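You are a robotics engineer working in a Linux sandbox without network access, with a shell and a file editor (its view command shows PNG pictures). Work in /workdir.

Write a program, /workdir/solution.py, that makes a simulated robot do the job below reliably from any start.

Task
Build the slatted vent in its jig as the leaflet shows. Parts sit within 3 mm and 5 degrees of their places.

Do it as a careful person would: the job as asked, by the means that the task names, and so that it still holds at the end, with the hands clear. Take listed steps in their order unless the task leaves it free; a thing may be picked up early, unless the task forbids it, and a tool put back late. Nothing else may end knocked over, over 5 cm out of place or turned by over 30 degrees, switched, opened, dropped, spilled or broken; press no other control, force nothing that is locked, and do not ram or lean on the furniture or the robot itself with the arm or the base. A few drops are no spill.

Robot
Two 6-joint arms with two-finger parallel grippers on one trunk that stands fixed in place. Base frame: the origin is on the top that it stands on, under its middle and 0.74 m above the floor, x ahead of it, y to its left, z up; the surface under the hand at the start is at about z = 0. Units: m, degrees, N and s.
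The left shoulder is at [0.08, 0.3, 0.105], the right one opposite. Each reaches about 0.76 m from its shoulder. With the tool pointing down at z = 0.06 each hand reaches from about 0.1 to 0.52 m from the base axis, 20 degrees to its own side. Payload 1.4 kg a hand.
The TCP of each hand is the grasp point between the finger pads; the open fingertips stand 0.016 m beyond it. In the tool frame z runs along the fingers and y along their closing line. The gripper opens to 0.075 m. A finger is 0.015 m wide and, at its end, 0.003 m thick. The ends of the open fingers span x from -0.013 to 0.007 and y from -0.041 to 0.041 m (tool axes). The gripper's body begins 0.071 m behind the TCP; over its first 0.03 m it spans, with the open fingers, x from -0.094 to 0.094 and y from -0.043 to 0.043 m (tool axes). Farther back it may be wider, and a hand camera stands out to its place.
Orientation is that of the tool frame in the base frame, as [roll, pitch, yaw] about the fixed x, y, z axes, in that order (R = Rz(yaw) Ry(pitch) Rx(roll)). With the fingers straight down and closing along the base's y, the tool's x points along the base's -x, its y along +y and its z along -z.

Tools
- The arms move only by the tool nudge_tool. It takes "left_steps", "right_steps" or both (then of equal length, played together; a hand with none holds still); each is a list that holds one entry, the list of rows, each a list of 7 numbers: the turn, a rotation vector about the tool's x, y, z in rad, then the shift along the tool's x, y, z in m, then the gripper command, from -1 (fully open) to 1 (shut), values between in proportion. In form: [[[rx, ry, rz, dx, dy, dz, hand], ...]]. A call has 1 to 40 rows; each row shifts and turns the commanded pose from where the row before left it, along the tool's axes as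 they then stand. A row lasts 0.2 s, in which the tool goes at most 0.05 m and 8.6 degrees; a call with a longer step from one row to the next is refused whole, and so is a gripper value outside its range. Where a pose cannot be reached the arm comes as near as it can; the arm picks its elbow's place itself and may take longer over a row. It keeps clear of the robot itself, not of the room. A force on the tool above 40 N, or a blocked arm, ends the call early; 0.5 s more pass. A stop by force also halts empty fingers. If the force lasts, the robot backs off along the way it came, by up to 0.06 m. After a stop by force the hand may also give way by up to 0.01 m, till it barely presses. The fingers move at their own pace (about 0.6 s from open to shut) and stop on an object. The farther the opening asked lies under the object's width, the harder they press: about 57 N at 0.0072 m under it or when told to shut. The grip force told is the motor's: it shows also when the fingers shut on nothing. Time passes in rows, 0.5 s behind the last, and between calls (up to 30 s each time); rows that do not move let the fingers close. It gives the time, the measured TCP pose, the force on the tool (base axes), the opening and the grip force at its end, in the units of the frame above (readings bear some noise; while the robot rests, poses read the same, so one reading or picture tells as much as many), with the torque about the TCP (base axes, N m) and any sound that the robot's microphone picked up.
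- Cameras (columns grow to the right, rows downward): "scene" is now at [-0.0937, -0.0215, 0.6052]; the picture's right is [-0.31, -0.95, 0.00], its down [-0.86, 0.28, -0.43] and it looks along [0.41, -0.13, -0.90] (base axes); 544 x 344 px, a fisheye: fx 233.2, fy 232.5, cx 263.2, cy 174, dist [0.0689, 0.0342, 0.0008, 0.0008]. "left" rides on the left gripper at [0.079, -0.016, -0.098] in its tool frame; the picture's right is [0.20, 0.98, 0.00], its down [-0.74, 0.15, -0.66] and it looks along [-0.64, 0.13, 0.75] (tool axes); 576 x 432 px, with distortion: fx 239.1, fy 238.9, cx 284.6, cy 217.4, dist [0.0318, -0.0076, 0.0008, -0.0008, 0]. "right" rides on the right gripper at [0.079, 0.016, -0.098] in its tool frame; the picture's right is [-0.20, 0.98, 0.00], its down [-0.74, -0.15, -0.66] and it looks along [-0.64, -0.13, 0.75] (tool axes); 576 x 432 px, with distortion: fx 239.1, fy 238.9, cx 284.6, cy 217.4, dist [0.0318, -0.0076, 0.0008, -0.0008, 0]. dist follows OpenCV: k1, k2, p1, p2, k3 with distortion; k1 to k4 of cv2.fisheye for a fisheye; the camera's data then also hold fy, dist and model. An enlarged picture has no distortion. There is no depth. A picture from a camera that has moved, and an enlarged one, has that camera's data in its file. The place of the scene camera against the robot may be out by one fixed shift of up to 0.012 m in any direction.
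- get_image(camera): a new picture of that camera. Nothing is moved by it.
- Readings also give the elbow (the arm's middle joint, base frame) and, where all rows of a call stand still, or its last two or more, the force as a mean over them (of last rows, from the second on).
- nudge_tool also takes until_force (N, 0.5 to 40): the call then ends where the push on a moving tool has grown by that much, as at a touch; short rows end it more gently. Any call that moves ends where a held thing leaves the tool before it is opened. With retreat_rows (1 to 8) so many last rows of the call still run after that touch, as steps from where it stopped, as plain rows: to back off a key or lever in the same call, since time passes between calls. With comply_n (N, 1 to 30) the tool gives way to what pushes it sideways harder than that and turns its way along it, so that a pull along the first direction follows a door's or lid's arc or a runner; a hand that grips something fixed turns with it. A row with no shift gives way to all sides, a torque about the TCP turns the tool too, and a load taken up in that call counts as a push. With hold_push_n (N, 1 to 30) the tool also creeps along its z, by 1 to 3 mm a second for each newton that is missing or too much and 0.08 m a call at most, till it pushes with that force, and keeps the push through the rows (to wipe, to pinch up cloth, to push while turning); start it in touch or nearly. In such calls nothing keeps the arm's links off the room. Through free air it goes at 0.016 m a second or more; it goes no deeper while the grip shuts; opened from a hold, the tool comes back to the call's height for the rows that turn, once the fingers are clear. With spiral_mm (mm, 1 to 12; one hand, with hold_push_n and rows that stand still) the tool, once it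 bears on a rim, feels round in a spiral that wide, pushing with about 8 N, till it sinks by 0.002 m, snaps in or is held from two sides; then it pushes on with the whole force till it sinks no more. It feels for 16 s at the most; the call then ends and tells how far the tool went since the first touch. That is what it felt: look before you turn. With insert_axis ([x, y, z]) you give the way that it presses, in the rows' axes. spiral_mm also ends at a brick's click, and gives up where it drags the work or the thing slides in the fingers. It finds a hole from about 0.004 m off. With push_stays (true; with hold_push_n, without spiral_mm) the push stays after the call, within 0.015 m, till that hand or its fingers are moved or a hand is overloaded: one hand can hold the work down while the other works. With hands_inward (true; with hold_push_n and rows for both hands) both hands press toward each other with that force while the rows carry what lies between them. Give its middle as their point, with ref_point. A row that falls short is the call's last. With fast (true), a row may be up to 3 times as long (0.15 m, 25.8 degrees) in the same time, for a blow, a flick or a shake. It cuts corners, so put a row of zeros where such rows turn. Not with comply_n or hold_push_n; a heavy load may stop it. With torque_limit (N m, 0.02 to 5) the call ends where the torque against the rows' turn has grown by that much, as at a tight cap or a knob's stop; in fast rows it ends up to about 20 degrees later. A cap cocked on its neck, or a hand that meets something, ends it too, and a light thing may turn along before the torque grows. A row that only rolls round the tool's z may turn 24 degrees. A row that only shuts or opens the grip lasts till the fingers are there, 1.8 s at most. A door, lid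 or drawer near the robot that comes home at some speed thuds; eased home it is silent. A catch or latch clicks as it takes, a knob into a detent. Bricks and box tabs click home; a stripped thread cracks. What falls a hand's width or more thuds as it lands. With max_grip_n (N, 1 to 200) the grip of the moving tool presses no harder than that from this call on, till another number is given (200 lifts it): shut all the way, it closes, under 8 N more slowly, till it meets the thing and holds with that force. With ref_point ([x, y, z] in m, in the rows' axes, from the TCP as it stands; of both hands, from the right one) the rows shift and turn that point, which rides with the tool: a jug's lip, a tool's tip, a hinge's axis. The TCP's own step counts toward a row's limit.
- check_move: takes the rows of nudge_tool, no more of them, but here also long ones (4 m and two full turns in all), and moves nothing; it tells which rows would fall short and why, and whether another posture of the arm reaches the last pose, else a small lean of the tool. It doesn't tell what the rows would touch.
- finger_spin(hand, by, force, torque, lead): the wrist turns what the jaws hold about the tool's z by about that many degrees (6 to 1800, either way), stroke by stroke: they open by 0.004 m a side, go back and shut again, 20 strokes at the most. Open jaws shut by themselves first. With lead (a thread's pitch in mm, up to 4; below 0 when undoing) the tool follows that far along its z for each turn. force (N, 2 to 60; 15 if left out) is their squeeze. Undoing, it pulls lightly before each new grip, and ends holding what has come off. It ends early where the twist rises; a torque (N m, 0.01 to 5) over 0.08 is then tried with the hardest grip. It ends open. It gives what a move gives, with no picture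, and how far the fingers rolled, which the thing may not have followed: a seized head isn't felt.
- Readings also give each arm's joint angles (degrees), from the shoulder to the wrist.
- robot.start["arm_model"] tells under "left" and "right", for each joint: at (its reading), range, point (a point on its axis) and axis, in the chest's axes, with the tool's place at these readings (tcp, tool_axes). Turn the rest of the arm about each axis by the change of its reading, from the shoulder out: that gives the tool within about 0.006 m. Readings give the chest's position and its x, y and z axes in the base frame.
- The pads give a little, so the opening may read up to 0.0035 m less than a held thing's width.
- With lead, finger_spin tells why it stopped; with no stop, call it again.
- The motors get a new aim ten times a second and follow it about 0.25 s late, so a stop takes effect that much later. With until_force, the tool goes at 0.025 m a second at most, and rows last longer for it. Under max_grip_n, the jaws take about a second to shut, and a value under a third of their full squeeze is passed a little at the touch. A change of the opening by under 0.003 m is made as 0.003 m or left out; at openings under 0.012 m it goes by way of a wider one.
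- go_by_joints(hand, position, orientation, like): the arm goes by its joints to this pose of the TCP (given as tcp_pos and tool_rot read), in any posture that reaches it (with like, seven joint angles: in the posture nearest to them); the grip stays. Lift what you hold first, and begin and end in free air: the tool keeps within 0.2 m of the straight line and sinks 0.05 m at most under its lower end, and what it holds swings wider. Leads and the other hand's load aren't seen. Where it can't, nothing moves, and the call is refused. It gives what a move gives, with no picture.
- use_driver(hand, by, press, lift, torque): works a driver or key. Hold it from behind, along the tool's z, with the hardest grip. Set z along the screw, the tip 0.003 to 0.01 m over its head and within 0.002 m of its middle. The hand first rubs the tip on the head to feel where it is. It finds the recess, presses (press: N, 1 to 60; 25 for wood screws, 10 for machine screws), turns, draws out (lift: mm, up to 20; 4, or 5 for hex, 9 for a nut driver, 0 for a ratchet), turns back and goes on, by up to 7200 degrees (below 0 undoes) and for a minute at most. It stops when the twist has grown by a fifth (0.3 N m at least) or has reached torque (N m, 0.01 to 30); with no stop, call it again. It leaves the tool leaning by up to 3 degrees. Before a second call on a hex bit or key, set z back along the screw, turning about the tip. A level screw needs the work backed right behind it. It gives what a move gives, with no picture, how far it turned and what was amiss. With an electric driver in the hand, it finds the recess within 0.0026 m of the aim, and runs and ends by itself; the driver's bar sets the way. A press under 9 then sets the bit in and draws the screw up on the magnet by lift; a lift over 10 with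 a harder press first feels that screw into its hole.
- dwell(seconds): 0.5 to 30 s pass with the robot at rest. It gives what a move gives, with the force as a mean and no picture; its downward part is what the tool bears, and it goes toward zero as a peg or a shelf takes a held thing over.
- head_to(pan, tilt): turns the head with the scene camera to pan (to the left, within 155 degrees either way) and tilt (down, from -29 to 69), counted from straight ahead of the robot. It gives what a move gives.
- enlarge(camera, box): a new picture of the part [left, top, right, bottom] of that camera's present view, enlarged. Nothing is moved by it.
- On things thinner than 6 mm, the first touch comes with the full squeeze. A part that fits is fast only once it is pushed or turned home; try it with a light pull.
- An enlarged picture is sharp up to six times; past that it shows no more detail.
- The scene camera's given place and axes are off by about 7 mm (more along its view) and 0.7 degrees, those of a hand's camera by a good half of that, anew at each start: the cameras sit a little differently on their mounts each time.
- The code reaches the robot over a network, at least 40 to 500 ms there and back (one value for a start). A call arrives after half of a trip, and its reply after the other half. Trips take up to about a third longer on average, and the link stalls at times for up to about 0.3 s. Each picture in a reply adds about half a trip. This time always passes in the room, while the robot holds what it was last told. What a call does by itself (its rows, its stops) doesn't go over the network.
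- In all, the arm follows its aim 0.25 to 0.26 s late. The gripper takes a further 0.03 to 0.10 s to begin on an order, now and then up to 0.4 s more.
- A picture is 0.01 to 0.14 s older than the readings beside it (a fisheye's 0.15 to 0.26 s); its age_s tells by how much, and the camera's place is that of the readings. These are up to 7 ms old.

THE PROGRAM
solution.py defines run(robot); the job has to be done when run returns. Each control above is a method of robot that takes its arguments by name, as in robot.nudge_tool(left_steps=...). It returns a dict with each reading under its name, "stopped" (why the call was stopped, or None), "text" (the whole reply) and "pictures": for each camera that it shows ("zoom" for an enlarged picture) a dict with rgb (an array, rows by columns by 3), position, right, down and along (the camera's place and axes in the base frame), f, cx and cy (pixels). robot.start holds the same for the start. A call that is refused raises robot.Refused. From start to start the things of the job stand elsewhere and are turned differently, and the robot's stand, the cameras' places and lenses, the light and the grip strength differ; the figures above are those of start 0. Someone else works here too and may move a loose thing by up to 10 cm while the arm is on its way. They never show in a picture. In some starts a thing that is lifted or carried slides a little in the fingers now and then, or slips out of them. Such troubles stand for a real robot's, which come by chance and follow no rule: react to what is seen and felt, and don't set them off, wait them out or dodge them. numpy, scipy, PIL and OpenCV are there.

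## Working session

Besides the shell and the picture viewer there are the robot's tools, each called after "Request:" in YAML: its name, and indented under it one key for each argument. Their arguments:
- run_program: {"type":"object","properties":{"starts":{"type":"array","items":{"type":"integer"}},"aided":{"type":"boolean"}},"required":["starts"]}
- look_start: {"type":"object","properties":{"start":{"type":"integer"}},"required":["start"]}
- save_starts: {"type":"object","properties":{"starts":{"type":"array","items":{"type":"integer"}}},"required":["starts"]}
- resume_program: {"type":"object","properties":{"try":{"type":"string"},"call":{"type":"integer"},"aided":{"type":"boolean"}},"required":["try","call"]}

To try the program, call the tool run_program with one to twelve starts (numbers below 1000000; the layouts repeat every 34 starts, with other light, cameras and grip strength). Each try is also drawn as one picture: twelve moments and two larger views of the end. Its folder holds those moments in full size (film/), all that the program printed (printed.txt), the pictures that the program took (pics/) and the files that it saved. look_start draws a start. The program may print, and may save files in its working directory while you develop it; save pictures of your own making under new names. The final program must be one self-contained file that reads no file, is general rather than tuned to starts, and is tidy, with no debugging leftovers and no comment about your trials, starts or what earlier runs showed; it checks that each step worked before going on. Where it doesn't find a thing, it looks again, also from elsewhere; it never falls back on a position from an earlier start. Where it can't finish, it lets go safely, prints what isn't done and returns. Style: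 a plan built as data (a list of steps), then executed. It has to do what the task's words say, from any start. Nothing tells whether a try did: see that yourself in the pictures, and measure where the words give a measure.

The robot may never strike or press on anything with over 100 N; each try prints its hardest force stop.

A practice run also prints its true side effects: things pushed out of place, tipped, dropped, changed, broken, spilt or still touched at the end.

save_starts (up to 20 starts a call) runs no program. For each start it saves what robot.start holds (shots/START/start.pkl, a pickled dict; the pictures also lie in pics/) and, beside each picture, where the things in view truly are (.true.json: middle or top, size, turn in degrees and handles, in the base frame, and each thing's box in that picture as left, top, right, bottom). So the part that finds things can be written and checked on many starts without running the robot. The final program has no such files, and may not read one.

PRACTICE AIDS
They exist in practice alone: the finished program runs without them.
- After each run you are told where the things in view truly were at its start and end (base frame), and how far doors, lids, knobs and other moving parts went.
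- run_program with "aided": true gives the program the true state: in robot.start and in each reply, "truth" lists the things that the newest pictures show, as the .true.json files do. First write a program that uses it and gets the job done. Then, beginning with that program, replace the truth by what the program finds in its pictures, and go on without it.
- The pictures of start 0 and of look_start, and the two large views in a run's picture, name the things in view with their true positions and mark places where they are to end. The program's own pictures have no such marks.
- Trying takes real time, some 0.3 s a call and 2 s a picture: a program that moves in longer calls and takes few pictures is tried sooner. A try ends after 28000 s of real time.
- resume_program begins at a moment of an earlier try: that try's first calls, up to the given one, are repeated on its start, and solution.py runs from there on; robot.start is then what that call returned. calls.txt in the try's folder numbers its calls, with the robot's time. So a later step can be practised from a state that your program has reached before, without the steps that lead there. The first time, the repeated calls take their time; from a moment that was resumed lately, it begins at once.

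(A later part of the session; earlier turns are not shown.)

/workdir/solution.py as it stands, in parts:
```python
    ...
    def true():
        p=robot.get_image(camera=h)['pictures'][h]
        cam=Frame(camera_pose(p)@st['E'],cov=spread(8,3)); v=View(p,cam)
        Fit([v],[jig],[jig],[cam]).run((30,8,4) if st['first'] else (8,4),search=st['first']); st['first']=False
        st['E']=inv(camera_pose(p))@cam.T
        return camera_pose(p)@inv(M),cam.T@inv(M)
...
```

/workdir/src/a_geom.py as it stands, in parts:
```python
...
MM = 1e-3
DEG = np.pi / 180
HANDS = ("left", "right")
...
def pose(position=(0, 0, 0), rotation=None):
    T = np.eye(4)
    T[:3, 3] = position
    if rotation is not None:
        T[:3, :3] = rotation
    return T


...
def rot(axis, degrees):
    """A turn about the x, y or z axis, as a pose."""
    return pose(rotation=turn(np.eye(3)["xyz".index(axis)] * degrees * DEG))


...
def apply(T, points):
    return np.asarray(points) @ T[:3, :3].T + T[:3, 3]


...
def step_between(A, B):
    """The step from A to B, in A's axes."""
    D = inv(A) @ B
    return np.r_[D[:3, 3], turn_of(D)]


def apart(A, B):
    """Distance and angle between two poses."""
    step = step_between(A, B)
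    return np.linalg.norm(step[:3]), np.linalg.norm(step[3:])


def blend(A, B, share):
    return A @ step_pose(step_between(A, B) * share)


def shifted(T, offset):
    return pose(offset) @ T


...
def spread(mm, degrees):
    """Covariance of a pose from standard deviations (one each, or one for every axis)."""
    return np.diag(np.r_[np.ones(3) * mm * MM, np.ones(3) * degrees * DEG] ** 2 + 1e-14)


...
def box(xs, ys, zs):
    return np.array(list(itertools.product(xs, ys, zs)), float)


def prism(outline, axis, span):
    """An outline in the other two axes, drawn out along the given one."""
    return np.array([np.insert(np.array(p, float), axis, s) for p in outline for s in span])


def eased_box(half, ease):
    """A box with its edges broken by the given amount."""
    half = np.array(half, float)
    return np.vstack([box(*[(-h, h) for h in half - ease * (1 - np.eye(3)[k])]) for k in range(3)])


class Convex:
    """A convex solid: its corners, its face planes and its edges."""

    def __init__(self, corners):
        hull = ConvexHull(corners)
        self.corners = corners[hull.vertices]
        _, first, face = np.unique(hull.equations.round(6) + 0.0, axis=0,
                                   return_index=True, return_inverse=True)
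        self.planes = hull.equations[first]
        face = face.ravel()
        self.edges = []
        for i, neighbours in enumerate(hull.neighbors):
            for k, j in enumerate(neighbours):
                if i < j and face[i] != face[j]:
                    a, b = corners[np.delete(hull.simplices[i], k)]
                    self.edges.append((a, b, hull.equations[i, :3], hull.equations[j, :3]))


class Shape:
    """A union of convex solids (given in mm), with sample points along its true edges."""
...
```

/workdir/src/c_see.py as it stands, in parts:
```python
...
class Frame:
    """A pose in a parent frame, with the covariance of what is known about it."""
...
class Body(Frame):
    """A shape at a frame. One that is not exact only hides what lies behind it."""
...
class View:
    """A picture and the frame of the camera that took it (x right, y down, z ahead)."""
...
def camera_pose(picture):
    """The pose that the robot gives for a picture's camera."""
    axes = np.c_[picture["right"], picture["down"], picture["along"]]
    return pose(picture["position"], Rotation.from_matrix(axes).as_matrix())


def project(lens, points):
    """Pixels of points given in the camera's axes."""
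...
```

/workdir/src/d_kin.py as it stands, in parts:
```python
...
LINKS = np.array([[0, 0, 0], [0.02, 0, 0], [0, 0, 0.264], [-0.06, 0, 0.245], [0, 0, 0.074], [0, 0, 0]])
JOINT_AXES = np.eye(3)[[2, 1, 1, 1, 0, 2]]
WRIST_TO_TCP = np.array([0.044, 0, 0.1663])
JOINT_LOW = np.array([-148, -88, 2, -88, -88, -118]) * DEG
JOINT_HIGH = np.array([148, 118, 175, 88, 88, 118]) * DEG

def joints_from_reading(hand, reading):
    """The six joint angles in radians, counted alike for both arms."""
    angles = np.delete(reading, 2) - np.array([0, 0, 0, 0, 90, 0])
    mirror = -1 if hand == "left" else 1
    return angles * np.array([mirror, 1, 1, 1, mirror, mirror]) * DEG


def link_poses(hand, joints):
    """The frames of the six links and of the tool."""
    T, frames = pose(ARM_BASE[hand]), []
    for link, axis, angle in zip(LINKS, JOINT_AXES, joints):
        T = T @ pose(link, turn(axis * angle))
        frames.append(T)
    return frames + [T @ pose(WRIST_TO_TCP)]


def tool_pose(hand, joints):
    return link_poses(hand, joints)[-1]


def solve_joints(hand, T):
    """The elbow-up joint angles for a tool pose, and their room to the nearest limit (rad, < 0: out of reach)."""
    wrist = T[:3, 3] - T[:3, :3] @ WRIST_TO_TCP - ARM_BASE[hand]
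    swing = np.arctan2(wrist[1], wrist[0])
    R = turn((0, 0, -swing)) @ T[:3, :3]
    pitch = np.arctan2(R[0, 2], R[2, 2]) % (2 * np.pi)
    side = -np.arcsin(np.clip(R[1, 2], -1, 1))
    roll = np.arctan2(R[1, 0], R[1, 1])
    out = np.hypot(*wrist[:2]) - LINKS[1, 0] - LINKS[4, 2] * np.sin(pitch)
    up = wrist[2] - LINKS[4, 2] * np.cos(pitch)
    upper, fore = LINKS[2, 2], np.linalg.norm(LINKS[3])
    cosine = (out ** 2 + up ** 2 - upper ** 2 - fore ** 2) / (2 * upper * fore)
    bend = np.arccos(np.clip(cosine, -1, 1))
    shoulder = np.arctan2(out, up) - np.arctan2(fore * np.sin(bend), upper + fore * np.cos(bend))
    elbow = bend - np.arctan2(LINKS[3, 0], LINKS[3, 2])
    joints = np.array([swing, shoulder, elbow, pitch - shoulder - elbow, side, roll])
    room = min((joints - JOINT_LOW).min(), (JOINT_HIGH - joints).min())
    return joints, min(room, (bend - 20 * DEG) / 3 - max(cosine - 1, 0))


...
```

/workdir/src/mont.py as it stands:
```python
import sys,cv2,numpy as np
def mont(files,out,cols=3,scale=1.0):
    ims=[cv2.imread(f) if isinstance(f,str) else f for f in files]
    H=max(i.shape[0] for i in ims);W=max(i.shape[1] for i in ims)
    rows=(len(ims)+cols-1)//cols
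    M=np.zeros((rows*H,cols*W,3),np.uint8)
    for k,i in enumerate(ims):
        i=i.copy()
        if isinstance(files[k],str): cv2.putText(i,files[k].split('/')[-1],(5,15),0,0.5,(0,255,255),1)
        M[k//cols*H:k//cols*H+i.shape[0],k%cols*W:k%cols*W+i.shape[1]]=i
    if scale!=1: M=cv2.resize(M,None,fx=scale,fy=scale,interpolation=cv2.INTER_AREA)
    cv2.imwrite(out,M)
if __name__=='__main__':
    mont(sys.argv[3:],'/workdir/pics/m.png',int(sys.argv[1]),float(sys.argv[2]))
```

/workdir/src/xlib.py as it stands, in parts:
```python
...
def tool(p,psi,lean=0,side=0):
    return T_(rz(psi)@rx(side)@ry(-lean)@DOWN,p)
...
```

View /workdir/pics/m.png

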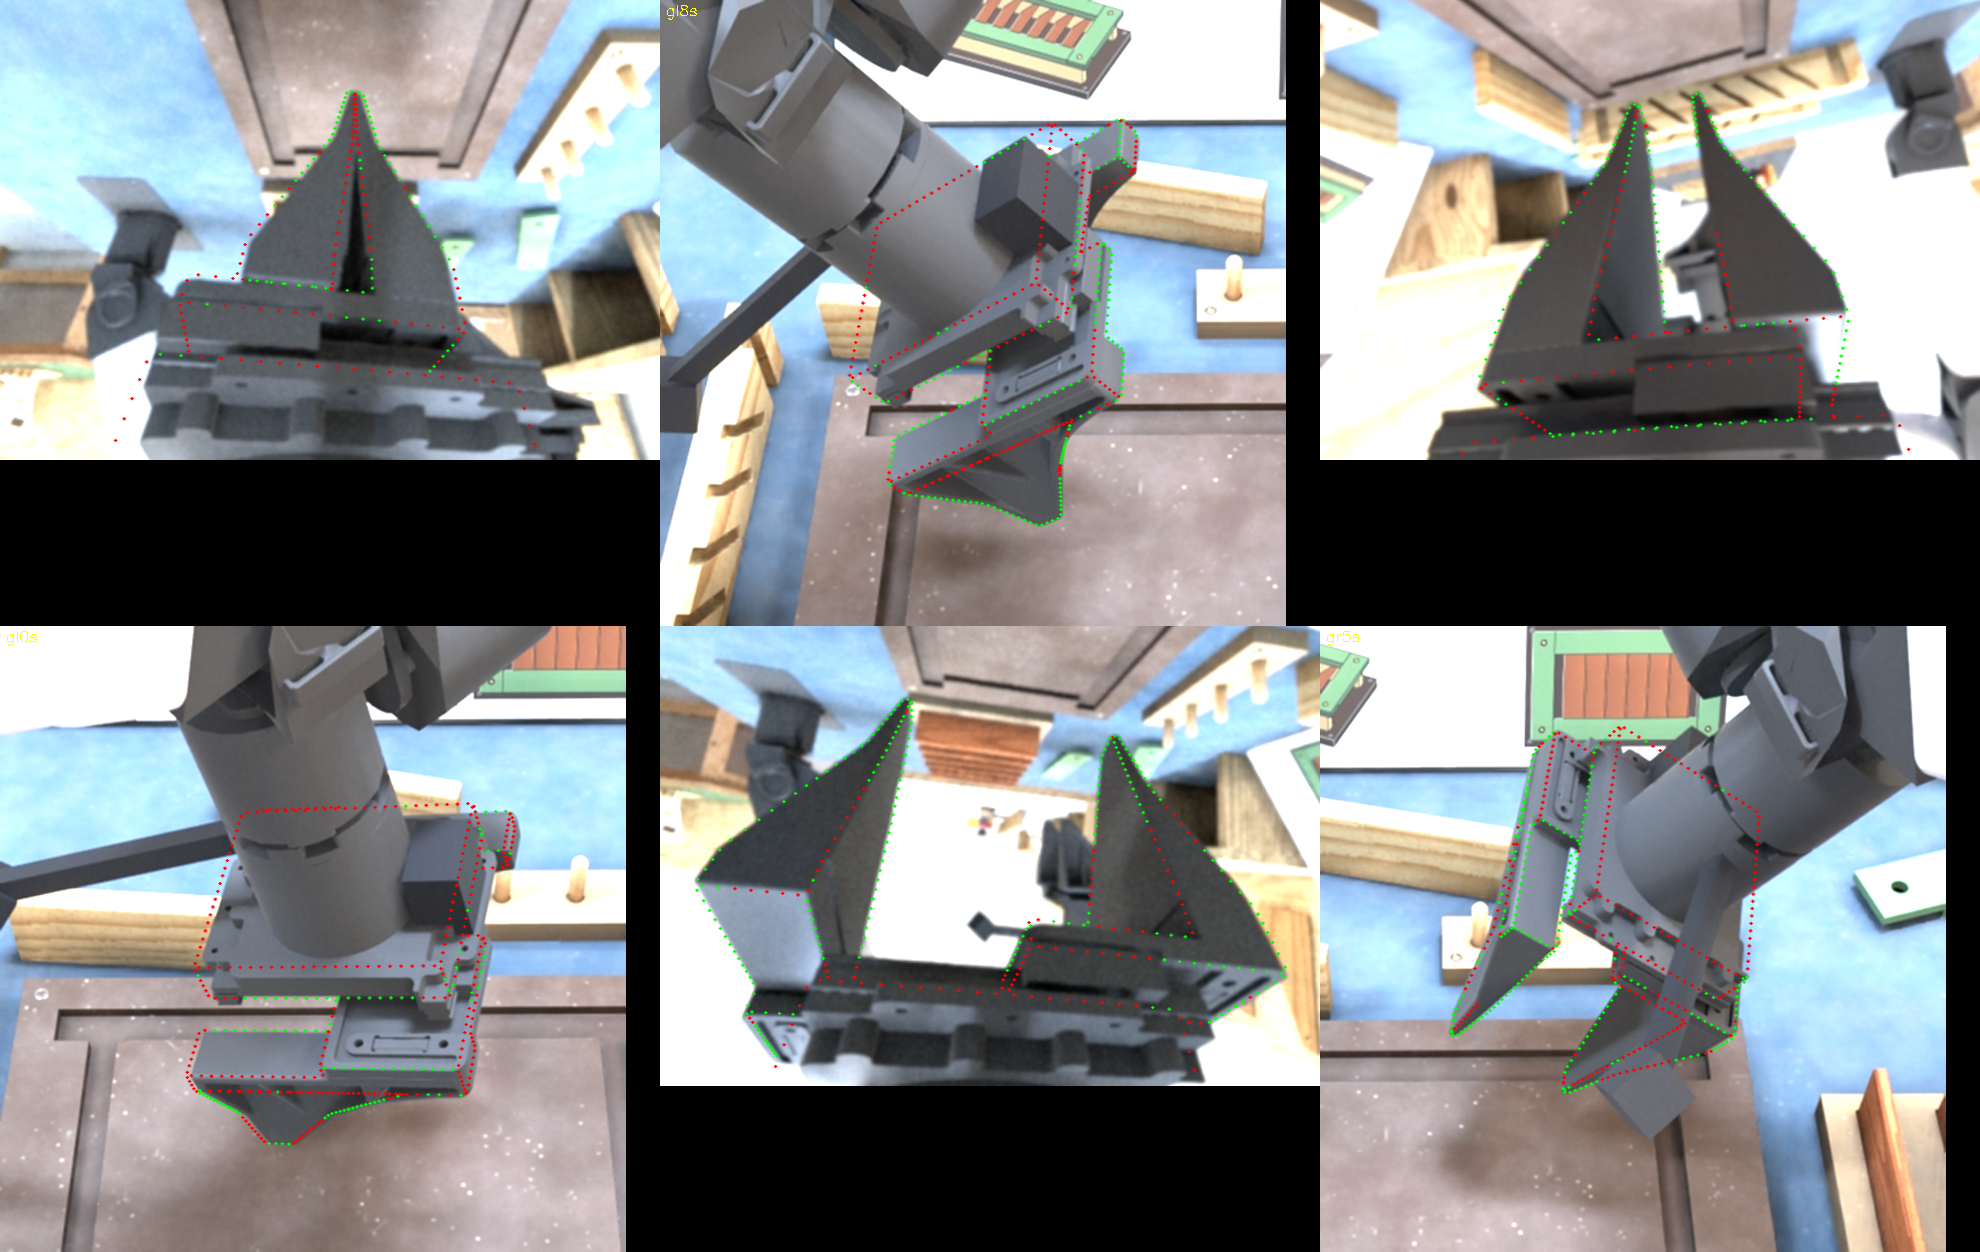

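```bash
cd /workdir && cat > src/b_parts.py <<'E'


# ---------------------------------------------------------------- the kit, in mm

COLOURS = {"bench": (90, 125, 165), "pine": (215, 185, 135), "green": (125, 175, 135), "cedar": (145, 80, 55),
           "jig": (110, 97, 100), "holder": (150, 128, 100), "robot": (55, 57, 63)}

JIG_TOP, GROOVE_FLOOR, FRAME_TOP = 18.0, 12.0, 58.0
JAMB_X, BOARD_Y, DOWEL_Y = 69.2, 122.2, 136.6
SLAT_MOUTHS = 65.7 - 34.0 * np.arange(6)
SLAT_SLIDE = 52.0
DOWEL_SLIDE = 26.0


def both(half):
    return -half, half


def jig_shape():
    top = (GROOVE_FLOOR, JIG_TOP)
    solids = [box(both(98.1), both(165.3), (0, GROOVE_FLOOR)), box(both(59.6), both(115.4), top)]
    for s in (-1, 1):
        solids += [box((s * 78.75, s * 98.1), both(165.3), top), box(both(78.75), (s * 145.9, s * 165.3), top),
                   box(both(59.6), (s * 129.0, s * 145.9), top)]
    return Shape(solids, "jig")


def jamb_shape(side):
    """A jamb with its housings on the given side: two upright ones and six stopped ones at 45 degrees."""
    face, inner, outer, gap = (3 * side, 9 * side), 115.75, 128.6, 6.65 / np.sqrt(2)
    drop = SLAT_SLIDE / np.sqrt(2)
    low = 23 - drop - gap / 2
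    solids = [box(both(145), (-9 * side, 3 * side), both(23)), box(both(inner), face, (-23, low)),
              box((-145, -outer), face, both(23)), box((outer, 145), face, both(23))]
    left = [(-inner, low), (-inner, 23)]
    for mouth in -SLAT_MOUTHS:
        foot, stop = (mouth - gap - 23 + low, low), (mouth - drop + gap / 2, low)
        solids += [prism(left + [(mouth - gap, 23), foot], 1, face),
                   prism([foot, stop, (stop[0] - gap, low + gap)], 1, face)]
        left = [stop, (mouth + gap, 23)]
    solids.append(prism(left + [(inner, 23), (inner, low)], 1, face))
    return Shape(solids, "pine", [((x, 0, 23), 4.28, 1) for x in both(DOWEL_Y)], pitch=3)


def board_shape(half, ease, taper, colour):
    """A board whose top and bottom edges are eased all round."""
    x, y, z = half
    return Shape([np.vstack([box(both(x), both(y), both(z - taper)),
                             box(both(x - ease), both(y - ease), both(z))])], colour, pitch=3)


def dowel_shape():
    return Shape([np.vstack([rod(4.04, both(17.2)), rod(2.9, both(19))])], "pine", pitch=2)


def facing_shape(half, hole, lap, side):
    """A facing whose ends are halved; they keep the half on the given side."""
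    return Shape([box(both(half), both(18), (0, 6 * side)), box(both(lap), both(18), (0, -6 * side))],
                 "green", [((x, 0, max(0, 6 * side)), 4.66, 1) for x in both(hole)])


Kind = namedtuple("Kind", "name shape count twins grip_depth grip_offsets")
HALF_TURNS = [pose(), rot("z", 180)]
BOX_TURNS = HALF_TURNS + [rot("x", 180), rot("y", 180)]
ROD_TURNS = [rot("z", a) @ rot("x", b) for b in (0, 180) for a in range(0, 360, 15)]
NEAR_JAMB = Kind("near jamb", jamb_shape(1), 1, [pose()], 24, (0, 20, -20, 40, -40, 65, -65))
FAR_JAMB = NEAR_JAMB._replace(name="far jamb", shape=jamb_shape(-1))
BOARD = Kind("end board", board_shape((65.55, 6, 23), 1.0, 1.6, "pine"), 2, BOX_TURNS, 20, (0, 15, -15, 35, -35))
SLAT = Kind("slat", board_shape((65.35, 3, 24), 1.1, 2.2, "cedar"), 6, BOX_TURNS, 12, (0, 15, -15))
DOWEL = Kind("dowel", dowel_shape(), 4, ROD_TURNS, 11, (0,))
LONG_FACING = Kind("long facing", facing_shape(154.5, DOWEL_Y, 118, -1), 2, HALF_TURNS, 8.5,
                   (0, 20, -20, 40, -40, 65, -65))
SHORT_FACING = Kind("short facing", facing_shape(87.2, JAMB_X, 50.7, 1), 2, HALF_TURNS, 8.5, (0, 15, -15, 35, -35))
KIT = [NEAR_JAMB, FAR_JAMB, BOARD, SLAT, DOWEL, LONG_FACING, SHORT_FACING]

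JIG = jig_shape()
Holder = namedtuple("Holder", "name shape kind places")
RACK = Holder("slat rack", Shape([box(both(76), both(113.8), (0, 15.7))], "holder"), SLAT,
              [pose((0, (95 - 38 * k) * MM, 28 * MM)) for k in range(6)])
BLOCK = Holder("dowel block", Shape([box(both(18.1), both(76.3), (0, 14))], "holder"), DOWEL,
               [pose((0, (57 - 38 * k) * MM, 22 * MM)) for k in range(4)])


# ---------------------------------------------------------------- the robot's own shapes, in mm

FINGERTIP = np.array([1, 0, 16]) * MM
FULL_OPENING = 0.075


def finger_shape(side, near_rail):
    """A finger with its pad at y = 0; its carriage rides on the rail near the camera or on the other."""
    tip, knee = box((-4.9, 6.6), (0, 2.8), [16]), box((-29.5, 7.8), (0.8, 7.2), [-13])
    shoulder = box((-71.5, 7.2), (4.4, 24.4), [-52.7])
    solids = [np.vstack([tip, knee]), np.vstack([knee, shoulder]), box((-93, 7.2), (4.4, 24.4), (-62, -52.7)),
              box((-27.6, 7.2) if near_rail else (-93, -44.5), (-33.5, 24.4), (-67.7, -62))]
    return Shape([solid * [1, side, 1] for solid in solids], "robot", pitch=3)


FINGERS = {hand: [finger_shape(side, (side > 0) == (hand == "left")) for side in (-1, 1)] for hand in HANDS}
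PALM = Shape([box((-96, 4), both(44), (-86, -69)), rod(34, (-190, -86)) + [-44, 0, 0],
              box((-95, -70), both(16), (-112, -86))], "robot", pitch=12)
HAND_CAMERA = Shape([box((80, 112), both(16), (-130, -99)),
                     np.vstack([box([85], both(6), (-116, -104)), box([-20], both(16), (-135, -120))])],
                    "robot", pitch=12)
LINK_SHAPES = [Shape([solid], "robot", pitch=30) for solid in (
    box(both(60), both(60), (-105, 40)),
    box(both(45), both(50), (-40, 305)),
    np.vstack([box((-85, 40), both(45), (-40, 60)), box((-100, -20), both(45), (270, 280))]),
    box(both(70), both(42), (-35, 110)))]
E
python3 - <<'E'
s=open('/workdir/src/a_geom.py').read()
old=s[s.index("def eased_box"):s.index("class Convex:")]
s=s.replace(old,'''def rod(radius, span):
    angles = np.arange(16) * np.pi / 8
    return prism(radius * np.c_[np.cos(angles), np.sin(angles)], 2, span)


''')
open('/workdir/src/a_geom.py','w').write(s)
s=open('/workdir/src/d_kin.py').read()
old=s[s.index("def joints_from_reading"):s.index("def link_poses")]
s=s.replace(old,'')
s=s.replace('''def solve_joints(hand, T):
    """The elbow-up joint angles for a tool pose, and their room to the nearest limit (rad, < 0: out of reach)."""''','''def jacobian_of(hand, joints):
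    """The tool's step, in its own axes, for a turn of each joint."""
    *links, tool = link_poses(hand, joints)
    axes = np.array([link[:3, :3] @ axis for link, axis in zip(links, JOINT_AXES)])
    levers = tool[:3, 3] - np.array([link[:3, 3] for link in links])
    return np.c_[np.cross(axes, levers) @ tool[:3, :3], axes @ tool[:3, :3]].T


def room_of(joints):
    """How far the joints are from their nearest limit (rad); a nearly straight elbow counts as one."""
    bend = joints[2] + ELBOW_KINK
    return min((joints - JOINT_LOW).min(), (JOINT_HIGH - joints).min(), (bend - 20 * DEG) / 3)


def solve_joints(hand, T):
    """The elbow-up joint angles for a tool pose; out of reach, the elbow is straight."""''')
s=s.replace('''    elbow = bend - np.arctan2(LINKS[3, 0], LINKS[3, 2])
    joints = np.array([swing, shoulder, elbow, pitch - shoulder - elbow, side, roll])
    room = min((joints - JOINT_LOW).min(), (JOINT_HIGH - joints).min())
    return joints, min(room, (bend - 20 * DEG) / 3 - max(cosine - 1, 0))
''','''    elbow = bend - ELBOW_KINK
    return np.array([swing, shoulder, elbow, pitch - shoulder - elbow, side, roll])
''')
s=s.replace("JOINT_AXES =","ELBOW_KINK = np.arctan2(LINKS[3, 0], LINKS[3, 2])\nJOINT_AXES =")
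open('/workdir/src/d_kin.py','w').write(s)
E
cat > /tmp/t8.py <<'E'
exec(open('/workdir/src/dev.py').read())
for k in KIT: print(k.name,len(k.shape.points),len(k.shape.solids),k.shape.low*1e3,k.shape.high*1e3)
print(len(PALM.points),len(HAND_CAMERA.points),len(FINGERS['left'][0].points))
for q in ([95,-15,95,75,0,0],[95,-20,100,70,0,0],[90,-25,115,60,0,0],[90,-10,100,75,0,0]):
    P=link_poses('left',np.array(q)*DEG); print(q,[p[:3,3].round(3) for p in (P[2],P[3],P[-1])])
L=pickle.load(open('/tmp/L6.pkl','rb'))
print({k:v for k,v in L['gl0']['pic'].items() if k!='rgb'}); print({k:v for k,v in L['gl0s']['pic'].items() if k!='rgb'},L['gl0s']['box']); print({k:v for k,v in L['j2z']['pic'].items() if k!='rgb'},L['j2z']['box'],L['j2z']['pic']['rgb'].shape); print(L['gl0']['rep'])
s=pickle.load(open('/workdir/shots/0/start.pkl','rb')); print({k:v for k,v in s['pictures']['scene'].items() if k!='rgb'})
print(json.load(open(glob.glob('/workdir/shots/0/pics/*scene.true.json')[0])))
E
python3 /tmp/t8.py; cat runs/007_start0/printed.txt | head -30
```

```text
near jamb 642 17 [-145.   -9.  -23.] [145.   9.  23.]
far jamb 642 17 [-145.   -9.  -23.] [145.   9.  23.]
end board 340 1 [-65.55  -6.   -23.  ] [65.55  6.   23.  ]
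slat 320 1 [-65.35  -3.   -24.  ] [65.35  3.   24.  ]
dowel 384 1 [ -4.04  -4.04 -19.  ] [ 4.04  4.04 19.  ]
long facing 260 2 [-154.5  -18.    -6. ] [154.5  18.    6. ]
short facing 212 2 [-87.2 -18.   -6. ] [87.2 18.   6. ]
209 74 326
[95, -15, 95, 75, 0, 0] [array([0.06, 0.25, 0.36]), array([0.04, 0.48, 0.46]), array([0.04, 0.54, 0.23])]
[95, -20, 100, 70, 0, 0] [array([0.07, 0.23, 0.35]), array([0.05, 0.46, 0.46]), array([0.04, 0.54, 0.23])]
[90, -25, 115, 60, 0, 0] [array([0.06, 0.21, 0.34]), array([0.06, 0.45, 0.4 ]), array([0.06, 0.54, 0.17])]
[90, -10, 100, 75, 0, 0] [array([0.06, 0.27, 0.36]), array([0.06, 0.52, 0.42]), array([0.06, 0.54, 0.18])]
{'position': array([0.3 , 0.13, 0.19]), 'right': array([ 1.  ,  0.04, -0.04]), 'down': array([ 0.05, -0.56,  0.82]), 'along': array([ 0.01, -0.83, -0.56]), 'f': 239.1, 'cx': 284.6, 'cy': 217.4, 'fy': 238.9, 'dist': array([ 0.03, -0.01,  0.  , -0.  ,  0.  ]), 'model': 'radial', 'age_s': 0.083}
{'position': array([-0.08, -0.  ,  0.62]), 'right': array([-0., -1.,  0.]), 'down': array([-0.82,  0.  , -0.57]), 'along': array([ 0.57, -0.  , -0.82]), 'f': 1364.7, 'cx': 328.7, 'cy': 388.7, 'age_s': 0.229} [np.float64(209.02723437406323), np.float64(110.92807961793122), np.float64(299.02723437406326), np.float64(200.92807961793122)]
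{'position': array([0.39, 0.1 , 0.16]), 'right': array([-1.  , -0.03, -0.06]), 'down': array([-0.06,  0.57,  0.82]), 'along': array([ 0.01,  0.82, -0.57]), 'f': 799.3, 'cx': 284.7, 'cy': 474.3, 'age_s': 0.084} [np.float64(199.18475704350496), np.float64(75.21623601082453), np.float64(372.51809037683824), np.float64(205.21623601082453)] (435, 576, 3)
{'stopped': None, 'text': "clock: 54.7\nleft_tcp_pos: [0.2995, 0.0221, 0.1119]\nleft_tool_rot: [179.4, 14.9, 80.6]\nleft_force: [-3.4, 4.4, -2.7]\nleft_mean force: [-3.84, 4.18, -2.48]\nleft_moment: [-0.02, -0.05, 0.03]\nleft_width: 0.0749\nleft_gripper_force: 0.1\nleft_joint angles: [49.4, 17.7, 0.0, 86.1, 66.1, 79.1, -48.9]\nleft_elbow: [0.1251, 0.2239, 0.3571]\nright_tcp_pos: [0.3982, -0.2949, 0.1219]\nright_tool_rot: [179.3, -1.2, -179.1]\nright_force: [0.1, 0.7, 0.6]\nright_mean force: [-0.18, 0.01, -0.18]\nright_moment: [0.01, 0.01, 0.0]\nright_width: 0.0749\nright_gripper_force: 0.1\nright_joint angles: [0.6, 25.9, 0.0, 73.5, 81.7, 89.3, -0.3]\nright_elbow: [0.1951, -0.2992, 0.342]\nleft joints allow a turn about the tool's z of: [60.0, -170.0]\nchest position: [0.0, 0.0002, 0.1051]\nchest axes: [[1.0, 0.0, 0.0], [0.0, 1.0, 0.0], [0.0, 0.0, 1.0]]\nhead pan, tilt: [0.0, 55.0]", 'clock': 54.7, 'left_tcp_pos': [0.2995, 0.0221, 0.1119], 'left_tool_rot': [179.4, 14.9, 80.6], 'left_force': [-3.4, 4.4, -2.7], 'left_mean force': [-3.84, 4.18, -2.48], 'left_moment': [-0.02, -0.05, 0.03], 'left_width': 0.0749, 'left_gripper_force': 0.1, 'left_joint angles': [49.4, 17.7, 0.0, 86.1, 66.1, 79.1, -48.9], 'left_elbow': [0.1251, 0.2239, 0.3571], 'right_tcp_pos': [0.3982, -0.2949, 0.1219], 'right_tool_rot': [179.3, -1.2, -179.1], 'right_force': [0.1, 0.7, 0.6], 'right_mean force': [-0.18, 0.01, -0.18], 'right_moment': [0.01, 0.01, 0.0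], 'right_width': 0.0749, 'right_gripper_force': 0.1, 'right_joint angles': [0.6, 25.9, 0.0, 73.5, 81.7, 89.3, -0.3], 'right_elbow': [0.1951, -0.2992, 0.342], "left joints allow a turn about the tool's z of": [60.0, -170.0], 'chest position': [0.0, 0.0002, 0.1051], 'chest axes': [[1.0, 0.0, 0.0], [0.0, 1.0, 0.0], [0.0, 0.0, 1.0]], 'head pan, tilt': [0.0, 55.0]}
{'position': array([-0.09, -0.02,  0.61]), 'right': array([-0.31, -0.95,  0.  ]), 'down': array([-0.86,  0.28, -0.43]), 'along': array([ 0.41, -0.13, -0.9 ]), 'f': 233.2, 'cx': 263.2, 'cy': 174.0, 'fy': 232.5, 'dist': array([0.07, 0.03, 0.  , 0.  ]), 'model': 'fisheye', 'age_s': 0.211}
{'time_s': 0.0, 'things': [{'name': 'near jamb', 'centre': [0.288, 0.21, 0.023], 'size': [0.29, 0.018, 0.046], 'yaw': 179.0, 'tilt': 0, 'foot_top_z': [0.0, 0.046], 'box': [140, 130, 157, 220]}, {'name': 'end board', 'centre': [0.436, 0.107, 0.023], 'size': [0.012, 0.131, 0.046], 'yaw': -4.0, 'tilt': 0, 'foot_top_z': [0.0, 0.046], 'box': [152, 115, 194, 135]}, {'name': 'long facing', 'centre': [0.365, 0.322, 0.006], 'size': [0.309, 0.036, 0.012], 'yaw': 0.0, 'tilt': 0, 'foot_top_z': [0.0, 0.012], 'box': [112, 127, 123, 210]}, {'name': 'short facing', 'centre': [0.428, -0.404, 0.006], 'size': [0.036, 0.174, 0.012], 'yaw': -2.0, 'tilt': 0, 'foot_top_z': [0.0, 0.012], 'box': [292, 85, 333, 103]}, {'name': 'far jamb', 'centre': [0.324, 0.273, 0.023], 'size': [0.29, 0.018, 0.046], 'yaw': -2.0, 'tilt': 0, 'foot_top_z': [0.0, 0.046], 'box': [123, 127, 136, 215]}, {'name': 'end board', 'centre': [0.526, 0.012, 0.023], 'size': [0.012, 0.131, 0.046], 'yaw': -13.0, 'tilt': 0, 'foot_top_z': [0.0, 0.046], 'box': [176, 91, 217, 107]}, {'name': 'long facing', 'centre': [0.383, 0.402, 0.006], 'size': [0.309, 0.036, 0.012], 'yaw': -3.0, 'tilt': 0, 'foot_top_z':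 [0.0, 0.012], 'box': [89, 130, 106, 209]}, {'name': 'short facing', 'centre': [0.525, -0.328, 0.006], 'size': [0.036, 0.174, 0.012], 'yaw': -163.0, 'tilt': 0, 'foot_top_z': [0.0, 0.012], 'box': [265, 70, 305, 93]}, {'name': 'cedar slat', 'centre': [0.288, -0.217, 0.028], 'size': [0.006, 0.131, 0.048], 'yaw': -90.0, 'tilt': 0, 'foot_top_z': [0.004, 0.052], 'box': [275, 112, 292, 152]}, {'name': 'cedar slat', 'centre': [0.288, -0.255, 0.028], 'size': [0.006, 0.131, 0.048], 'yaw': -90.0, 'tilt': 0, 'foot_top_z': [0.004, 0.052], 'box': [285, 109, 304, 149]}, {'name': 'cedar slat', 'centre': [0.288, -0.293, 0.028], 'size': [0.006, 0.131, 0.048], 'yaw': -90.0, 'tilt': 0, 'foot_top_z': [0.004, 0.052], 'box': [296, 107, 316, 146]}, {'name': 'cedar slat', 'centre': [0.288, -0.331, 0.028], 'size': [0.006, 0.131, 0.048], 'yaw': -90.0, 'tilt': 0, 'foot_top_z': [0.004, 0.052], 'box': [306, 104, 328, 142]}, {'name': 'cedar slat', 'centre': [0.288, -0.369, 0.028], 'size': [0.006, 0.131, 0.048], 'yaw': -90.0, 'tilt': 0, 'foot_top_z': [0.004, 0.052], 'box': [317, 102, 334, 137]}, {'name': 'cedar slat', 'centre': [0.288, -0.407, 0.028], 'size': [0.006, 0.131, 0.048], 'yaw': -90.0, 'tilt': 0, 'foot_top_z': [0.004, 0.052], 'box': [326, 99, 334, 117]}, {'name': 'dowel', 'centre': [0.465, -0.073, 0.022], 'size': [0.008, 0.008, 0.038], 'yaw': -90.0, 'tilt': 0, 'foot_top_z': [0.003, 0.041]}, {'name': 'dowel', 'centre': [0.465, -0.111, 0.022], 'size': [0.008, 0.008, 0.038], 'yaw': -90.0, 'tilt': 0, 'foot_top_z': [0.003, 0.041]}]}
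down20 fast 
  read mean [ 0.66  2.75 -0.96  0.84  0.38  0.34] std [0.56 0.44 2.25 0.29 0.32 0.31] 
  true mean [ 3.55  7.47  2.05  2.23 -0.63 -1.37] std [0.68 0.45 2.32 0.33 0.35 0.35] 
  joint mean [ 0.25  0.5  -0.45  0.82 -0.27 -0.06] std [0.13 0.31 0.23 0.18 0.28 0.24]
down20 slow 
  read mean [0.08 0.82 0.6  0.34 0.19 0.24] std [0.45 1.13 2.11 0.38 0.31 0.31] 
  true mean [ 3.06  5.83  3.7   1.66 -0.82 -1.46] std [0.7  1.03 2.24 0.4  0.35 0.29] 
  joint mean [ 0.07  0.23 -0.44  0.58 -0.1  -0.16] std [0.12 0.26 0.26 0.25 0.31 0.29]
jramp 
  read mean [ 3.24 -5.7   7.4  -1.22 -1.75  0.22] std [0.89 0.41 0.47 0.12 0.13 0.08] 
  true mean [ 5.02 -1.65 10.97  0.12 -2.92 -1.61] std [0.94 0.41 0.46 0.11 0.14 0.1 ] 
  joint mean [-0.43 -0.64 -0.77 -0.7  -0.64 -0.55] std [0.09 0.11 0.17 0.08 0.1  0.08]
dither12 
  read mean [-0.92 -0.26 -3.17  0.36  0.35  0.03] std [0.41 0.83 1.31 0.22 0.17 0.04] 
  true mean [ 1.66  4.36 -0.2   1.65 -0.66 -1.77] std [0.48 0.71 1.3  0.23 0.16 0.05] 
  joint mean [-0.12  0.44  0.13 -0.08  0.01 -0.16] std [0.06 0.14 0.21 0.14 0.04 0.05]
dither24 
  read mean [-0.28 -0.94 -2.53  0.33  0.26  0.04] std [0.28 0.58 0.75 0.11 0.09 0.09] 
  true mean [ 2.33  3.72  0.52  1.62 -0.73 -1.75] std [0.26 0.47 0.89 0.12 0.09 0.07] 
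  joint mean [-0.13  0.56 -0.19  0.03 -0.04 -0.17] std [0.08 0.12 0.12 0.09 0.06 0.06]
dither2x 
  read mean [ 0.13 -1.09 -3.43  0.32  0.28  0.06] std [0.76 0.71 0.63 0.11 0.14 0.08] 
  true mean [ 2.79  3.6  -0.34  1.64 -0.67 -1.71] std [0.73 0.7  0.63 0.12 0.14 0.07] 
  joint mean [-0.09  0.67 -0.13 -0.13 -0.02 -0.15] std [0.1  0.13 0.25 0.15 0.07 0.09]
```

```bash
cd /workdir && cat > src/e_arm.py <<'E'


# ---------------------------------------------------------------- one arm

class Setback(Exception):
    """A move or a check did not go as planned."""


class Arm:
    """An arm, with what has been learnt of its friction, its sag and the errors of its readings.

    The readings are off by three angles a joint (a lasting one, one that changes with posture, and
    backlash) and by a shift of the base. A Kalman filter takes these from the hand camera's fits.
    """

    ERROR_SPREAD = np.r_[np.full(6, 2.0 * DEG), np.full(6, 0.25 * DEG),
                         np.array([0.15, 0.08, 0.08, 0.06, 0.12, 0.06]) * DEG, np.array([7, 7, 2]) * MM]
    CREEPS = np.array([True, False, False, True, True, True])
    PARKED = np.array([90, -10, 100, 75, 0, 0]) * DEG

    def __init__(self, robot, hand):
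        self.robot, self.hand = robot, hand
        self.parked = self.PARKED * ([1, 1, 1, 1, 1, 1] if hand == "left" else [-1, 1, 1, 1, 1, 1])
        self.errors, self.error_cov = np.zeros(21), np.diag(self.ERROR_SPREAD ** 2)
        self.friction, self.sag = np.array([0.35, 1.2, 0.7, 0.7, 0.6, 0.45]) * DEG, np.zeros(6)
        read = self._pose_in(robot.start)
        self.mount = inv(read) @ camera_pose(robot.start["pictures"][hand])
        self.joints = solve_joints(hand, read)
        self.command, self.in_step = self.joints.copy(), False
        self.asked_opening = FULL_OPENING
        self.tool = Frame(read)
        self.camera = Frame(self.mount.copy(), self.tool, spread((3, 3, 5), 0.5))
        self.fingers = [Body("finger", shape, pose(), self.tool, exact=False) for shape in FINGERS[hand]]
        self.links = [Body("link", shape, pose(), exact=False) for shape in LINK_SHAPES]
        self.bodies = self.fingers + self.links + [Body("hand", shape, pose(), self.tool, exact=False)
                                                   for shape in (PALM, HAND_CAMERA)]
        self.held = None
        self._take(robot.start)

    # -- where the arm truly is

    def _pose_in(self, reply):
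        angles = reply[self.hand + "_tool_rot"]
        return pose(reply[self.hand + "_tcp_pos"], Rotation.from_euler("xyz", angles, degrees=True).as_matrix())

    def _take(self, reply):
        self.opening = reply[self.hand + "_width"]
        for finger, side in zip(self.fingers, (-1, 1)):
            finger.T = pose((0, side * self.opening / 2, 0))
        self._track(self._pose_in(reply))

    def _track(self, read):
        joints = solve_joints(self.hand, read)
        moved = np.abs(joints - self.joints)
        kept = np.exp(-np.r_[np.zeros(6), np.full(6, np.linalg.norm(moved) / (60 * DEG)), moved / (0.6 * DEG), 0, 0, 0])
        self.errors *= kept
        self.error_cov = self.error_cov * np.outer(kept, kept) + np.diag((1 - kept ** 2) * self.ERROR_SPREAD ** 2)
        self.joints = joints
        self._place_bodies()

    def _place_bodies(self):
        self.tool.T = self.pose_at(self.joints)
        for body, T in zip(self.links, link_poses(self.hand, self.joints + self.offsets)):
            body.T = T
        self._effect = np.c_[np.tile(self.jacobian(), 3), np.r_[self.tool.T[:3, :3].T, np.zeros((3, 3))]]
        self.tool.cov = self._effect @ self.error_cov @ self._effect.T + spread(0.05, 0.01)
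        self._expected = self.tool.T.copy(), self.tool.cov.copy()

    @property
    def offsets(self):
        return self.errors[:18].reshape(3, 6).sum(0)

    def pose_at(self, joints):
        """The tool's true pose when the joints read as given."""
        return shifted(tool_pose(self.hand, joints + self.offsets), self.errors[18:])

    def joints_for(self, T):
        """What the joints read when the tool is truly at T."""
        return solve_joints(self.hand, shifted(T, -self.errors[18:])) - self.offsets

    def jacobian(self):
        return jacobian_of(self.hand, self.joints + self.offsets)

    def learn(self):
        """Takes over the pose and covariance that a fit has left in the tool's frame."""
        T, cov = self._expected
        gain = self.error_cov @ self._effect.T @ np.linalg.inv(cov)
        self.errors += gain @ step_between(T, self.tool.T)
        self.error_cov -= gain @ (cov - self.tool.cov) @ gain.T
        self.errors[6:12] += self.joints_for(self.tool.T) - self.joints
        self._place_bodies()

    def view(self):
        picture = self.robot.get_image(camera=self.hand)["pictures"][self.hand]
        self._track(camera_pose(picture) @ inv(self.mount))
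        return View(picture, self.camera)

    # -- moving

    def send(self, commands):
        """Commands the given joint angles, one set to a row."""
        grip = float(np.clip(1 - 2 * self.asked_opening / FULL_OPENING, -1, 1))
        commands = [np.clip(joints, JOINT_LOW, JOINT_HIGH) for joints in commands]
        for first in range(0, len(commands), 40):
            batch = commands[first:first + 40]
            poses = [tool_pose(self.hand, joints) for joints in [self.command] + batch]
            rows = [[*np.roll(step_between(A, B), 3).tolist(), grip] for A, B in zip(poses, poses[1:])]
            reply = self.robot.nudge_tool(**{self.hand + "_steps": [rows]})
            self.command = batch[-1]
            self._take(reply)
            if reply["stopped"]:
                self.command, self.in_step = self.joints - self.sag, False
                raise Setback(f"the {self.hand} arm was stopped ({reply['stopped']})")

    def follow(self, path, pace=0.025):
        """Goes through the given joint readings, leading each joint by its friction; pace is m a row."""
        path = np.array([self.joints] + list(path))
        lengths = [max(np.linalg.norm(self.pose_at(a)[:3, 3] - self.pose_at(b)[:3, 3]), 0.25 * np.abs(a - b).sum() / 2)
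                   for a, b in zip(path, path[1:])]
        marks = np.r_[0, np.cumsum(lengths)]
        count = int(np.ceil(1.3 * marks[-1] / pace)) + 1
        share = np.linspace(0, 1, count + 1)
        along = marks[-1] * (share - 0.3 * np.sin(2 * np.pi * share) / (2 * np.pi))
        aims = np.array([np.interp(along, marks, column) for column in path.T]).T
        way, commands = np.zeros(6), []
        for before, aim in zip(aims, aims[1:]):
            way = np.clip(way + (aim - before) / (0.3 * DEG), -1, 1)
            commands.append(aim - self.sag + way * self.friction)
        self.send(commands + commands[-1:] * 2 + [path[-1] - self.sag])
        return (self.joints - path[-1]) * (np.abs(way) > 0.9), way

    def go(self, path, pace=0.025):
        """Follows a path through free air and learns from where the joints come to rest."""
        missed, way = self.follow(path, pace)
        missed = np.clip(missed, -DEG, DEG)
        self.sag += np.where(self.CREEPS, 0.1, 0.4) * missed
        self.friction = np.clip(self.friction - 0.2 * missed * way, 0.1 * DEG, 2.5 * DEG)

    def line(self, T, start=None):
        """The joint readings along a straight way of the tool to T."""
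        start = self.tool.T if start is None else start
        count = int(np.ceil(apart(start, T)[0] / 0.012)) + 1
        return [self.joints_for(blend(start, T, (k + 1) / count)) for k in range(count)]

    def ease(self, change, rows):
        """Changes the command by a little, and waits for the joints to creep after it."""
        self.send([self.command + change] * rows)

    def set_opening(self, opening):
        self.asked_opening = opening
        self.send([self.command] * 5)

    def fall_in_step(self):
        """Shakes the friction out of the joints, so that they read as they are commanded."""
        swing = 1.8 * self.friction
        self.send([self.command + swing * (-1) ** k * (1.3 - k / 22) for k in range(24)] + [self.command] * 3)
        self.command, self.sag, self.in_step = self.joints.copy(), np.zeros(6), True
E
cat > src/build.py <<'E'
import glob,sys
s=''.join(open(f).read() for f in sorted(glob.glob('/workdir/src/[a-z]_*.py')))
for extra in sys.argv[1:]: s+='\n\n'+open(f'/workdir/src/{extra}.py').read()
open('/workdir/solution.py','w').write(s)
compile(s,'solution.py','exec')
print(len(s.splitlines()),'lines')
E
cat > src/x8.py <<'E'
import pickle
np.set_printoptions(precision=2,suppress=True,linewidth=200)
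def run(robot):
    arms=[Arm(robot,h) for h in HANDS]; log={'start':robot.start}
    for a in arms:
        up=a.joints-np.array([0,20,0,0,0,0])*DEG
        a.go([up,a.parked]); print(a.hand,(a.joints-a.command)/DEG); a.fall_in_step(); print((a.joints-a.parked)/DEG)
    robot.head_to(pan=0,tilt=57)
    r=robot.get_image(camera='scene'); p=r['pictures']['scene']; log['full']=p; log['truth']=r.get('truth'); log['zooms']=[]
    for y in (-0.52,-0.18,0.1,0.4):
        P=box((0.12,0.6),(y-0.19,y+0.19),(0,0.05)); px=project(p,apply(inv(camera_pose(p)),P))
        lo,hi=np.clip(px.min(0),0,None),np.minimum(px.max(0),p['rgb'].shape[1::-1])
        b=[int(v) for v in (*lo,*hi)]; print(b)
        log['zooms'].append(robot.enlarge(camera='scene',box=b)['pictures']['zoom'])
    log['joints']={a.hand:a.joints for a in arms}
    pickle.dump(log,open('survey.pkl','wb'))
E
python3 src/build.py x8
```

```text
796 lines
```

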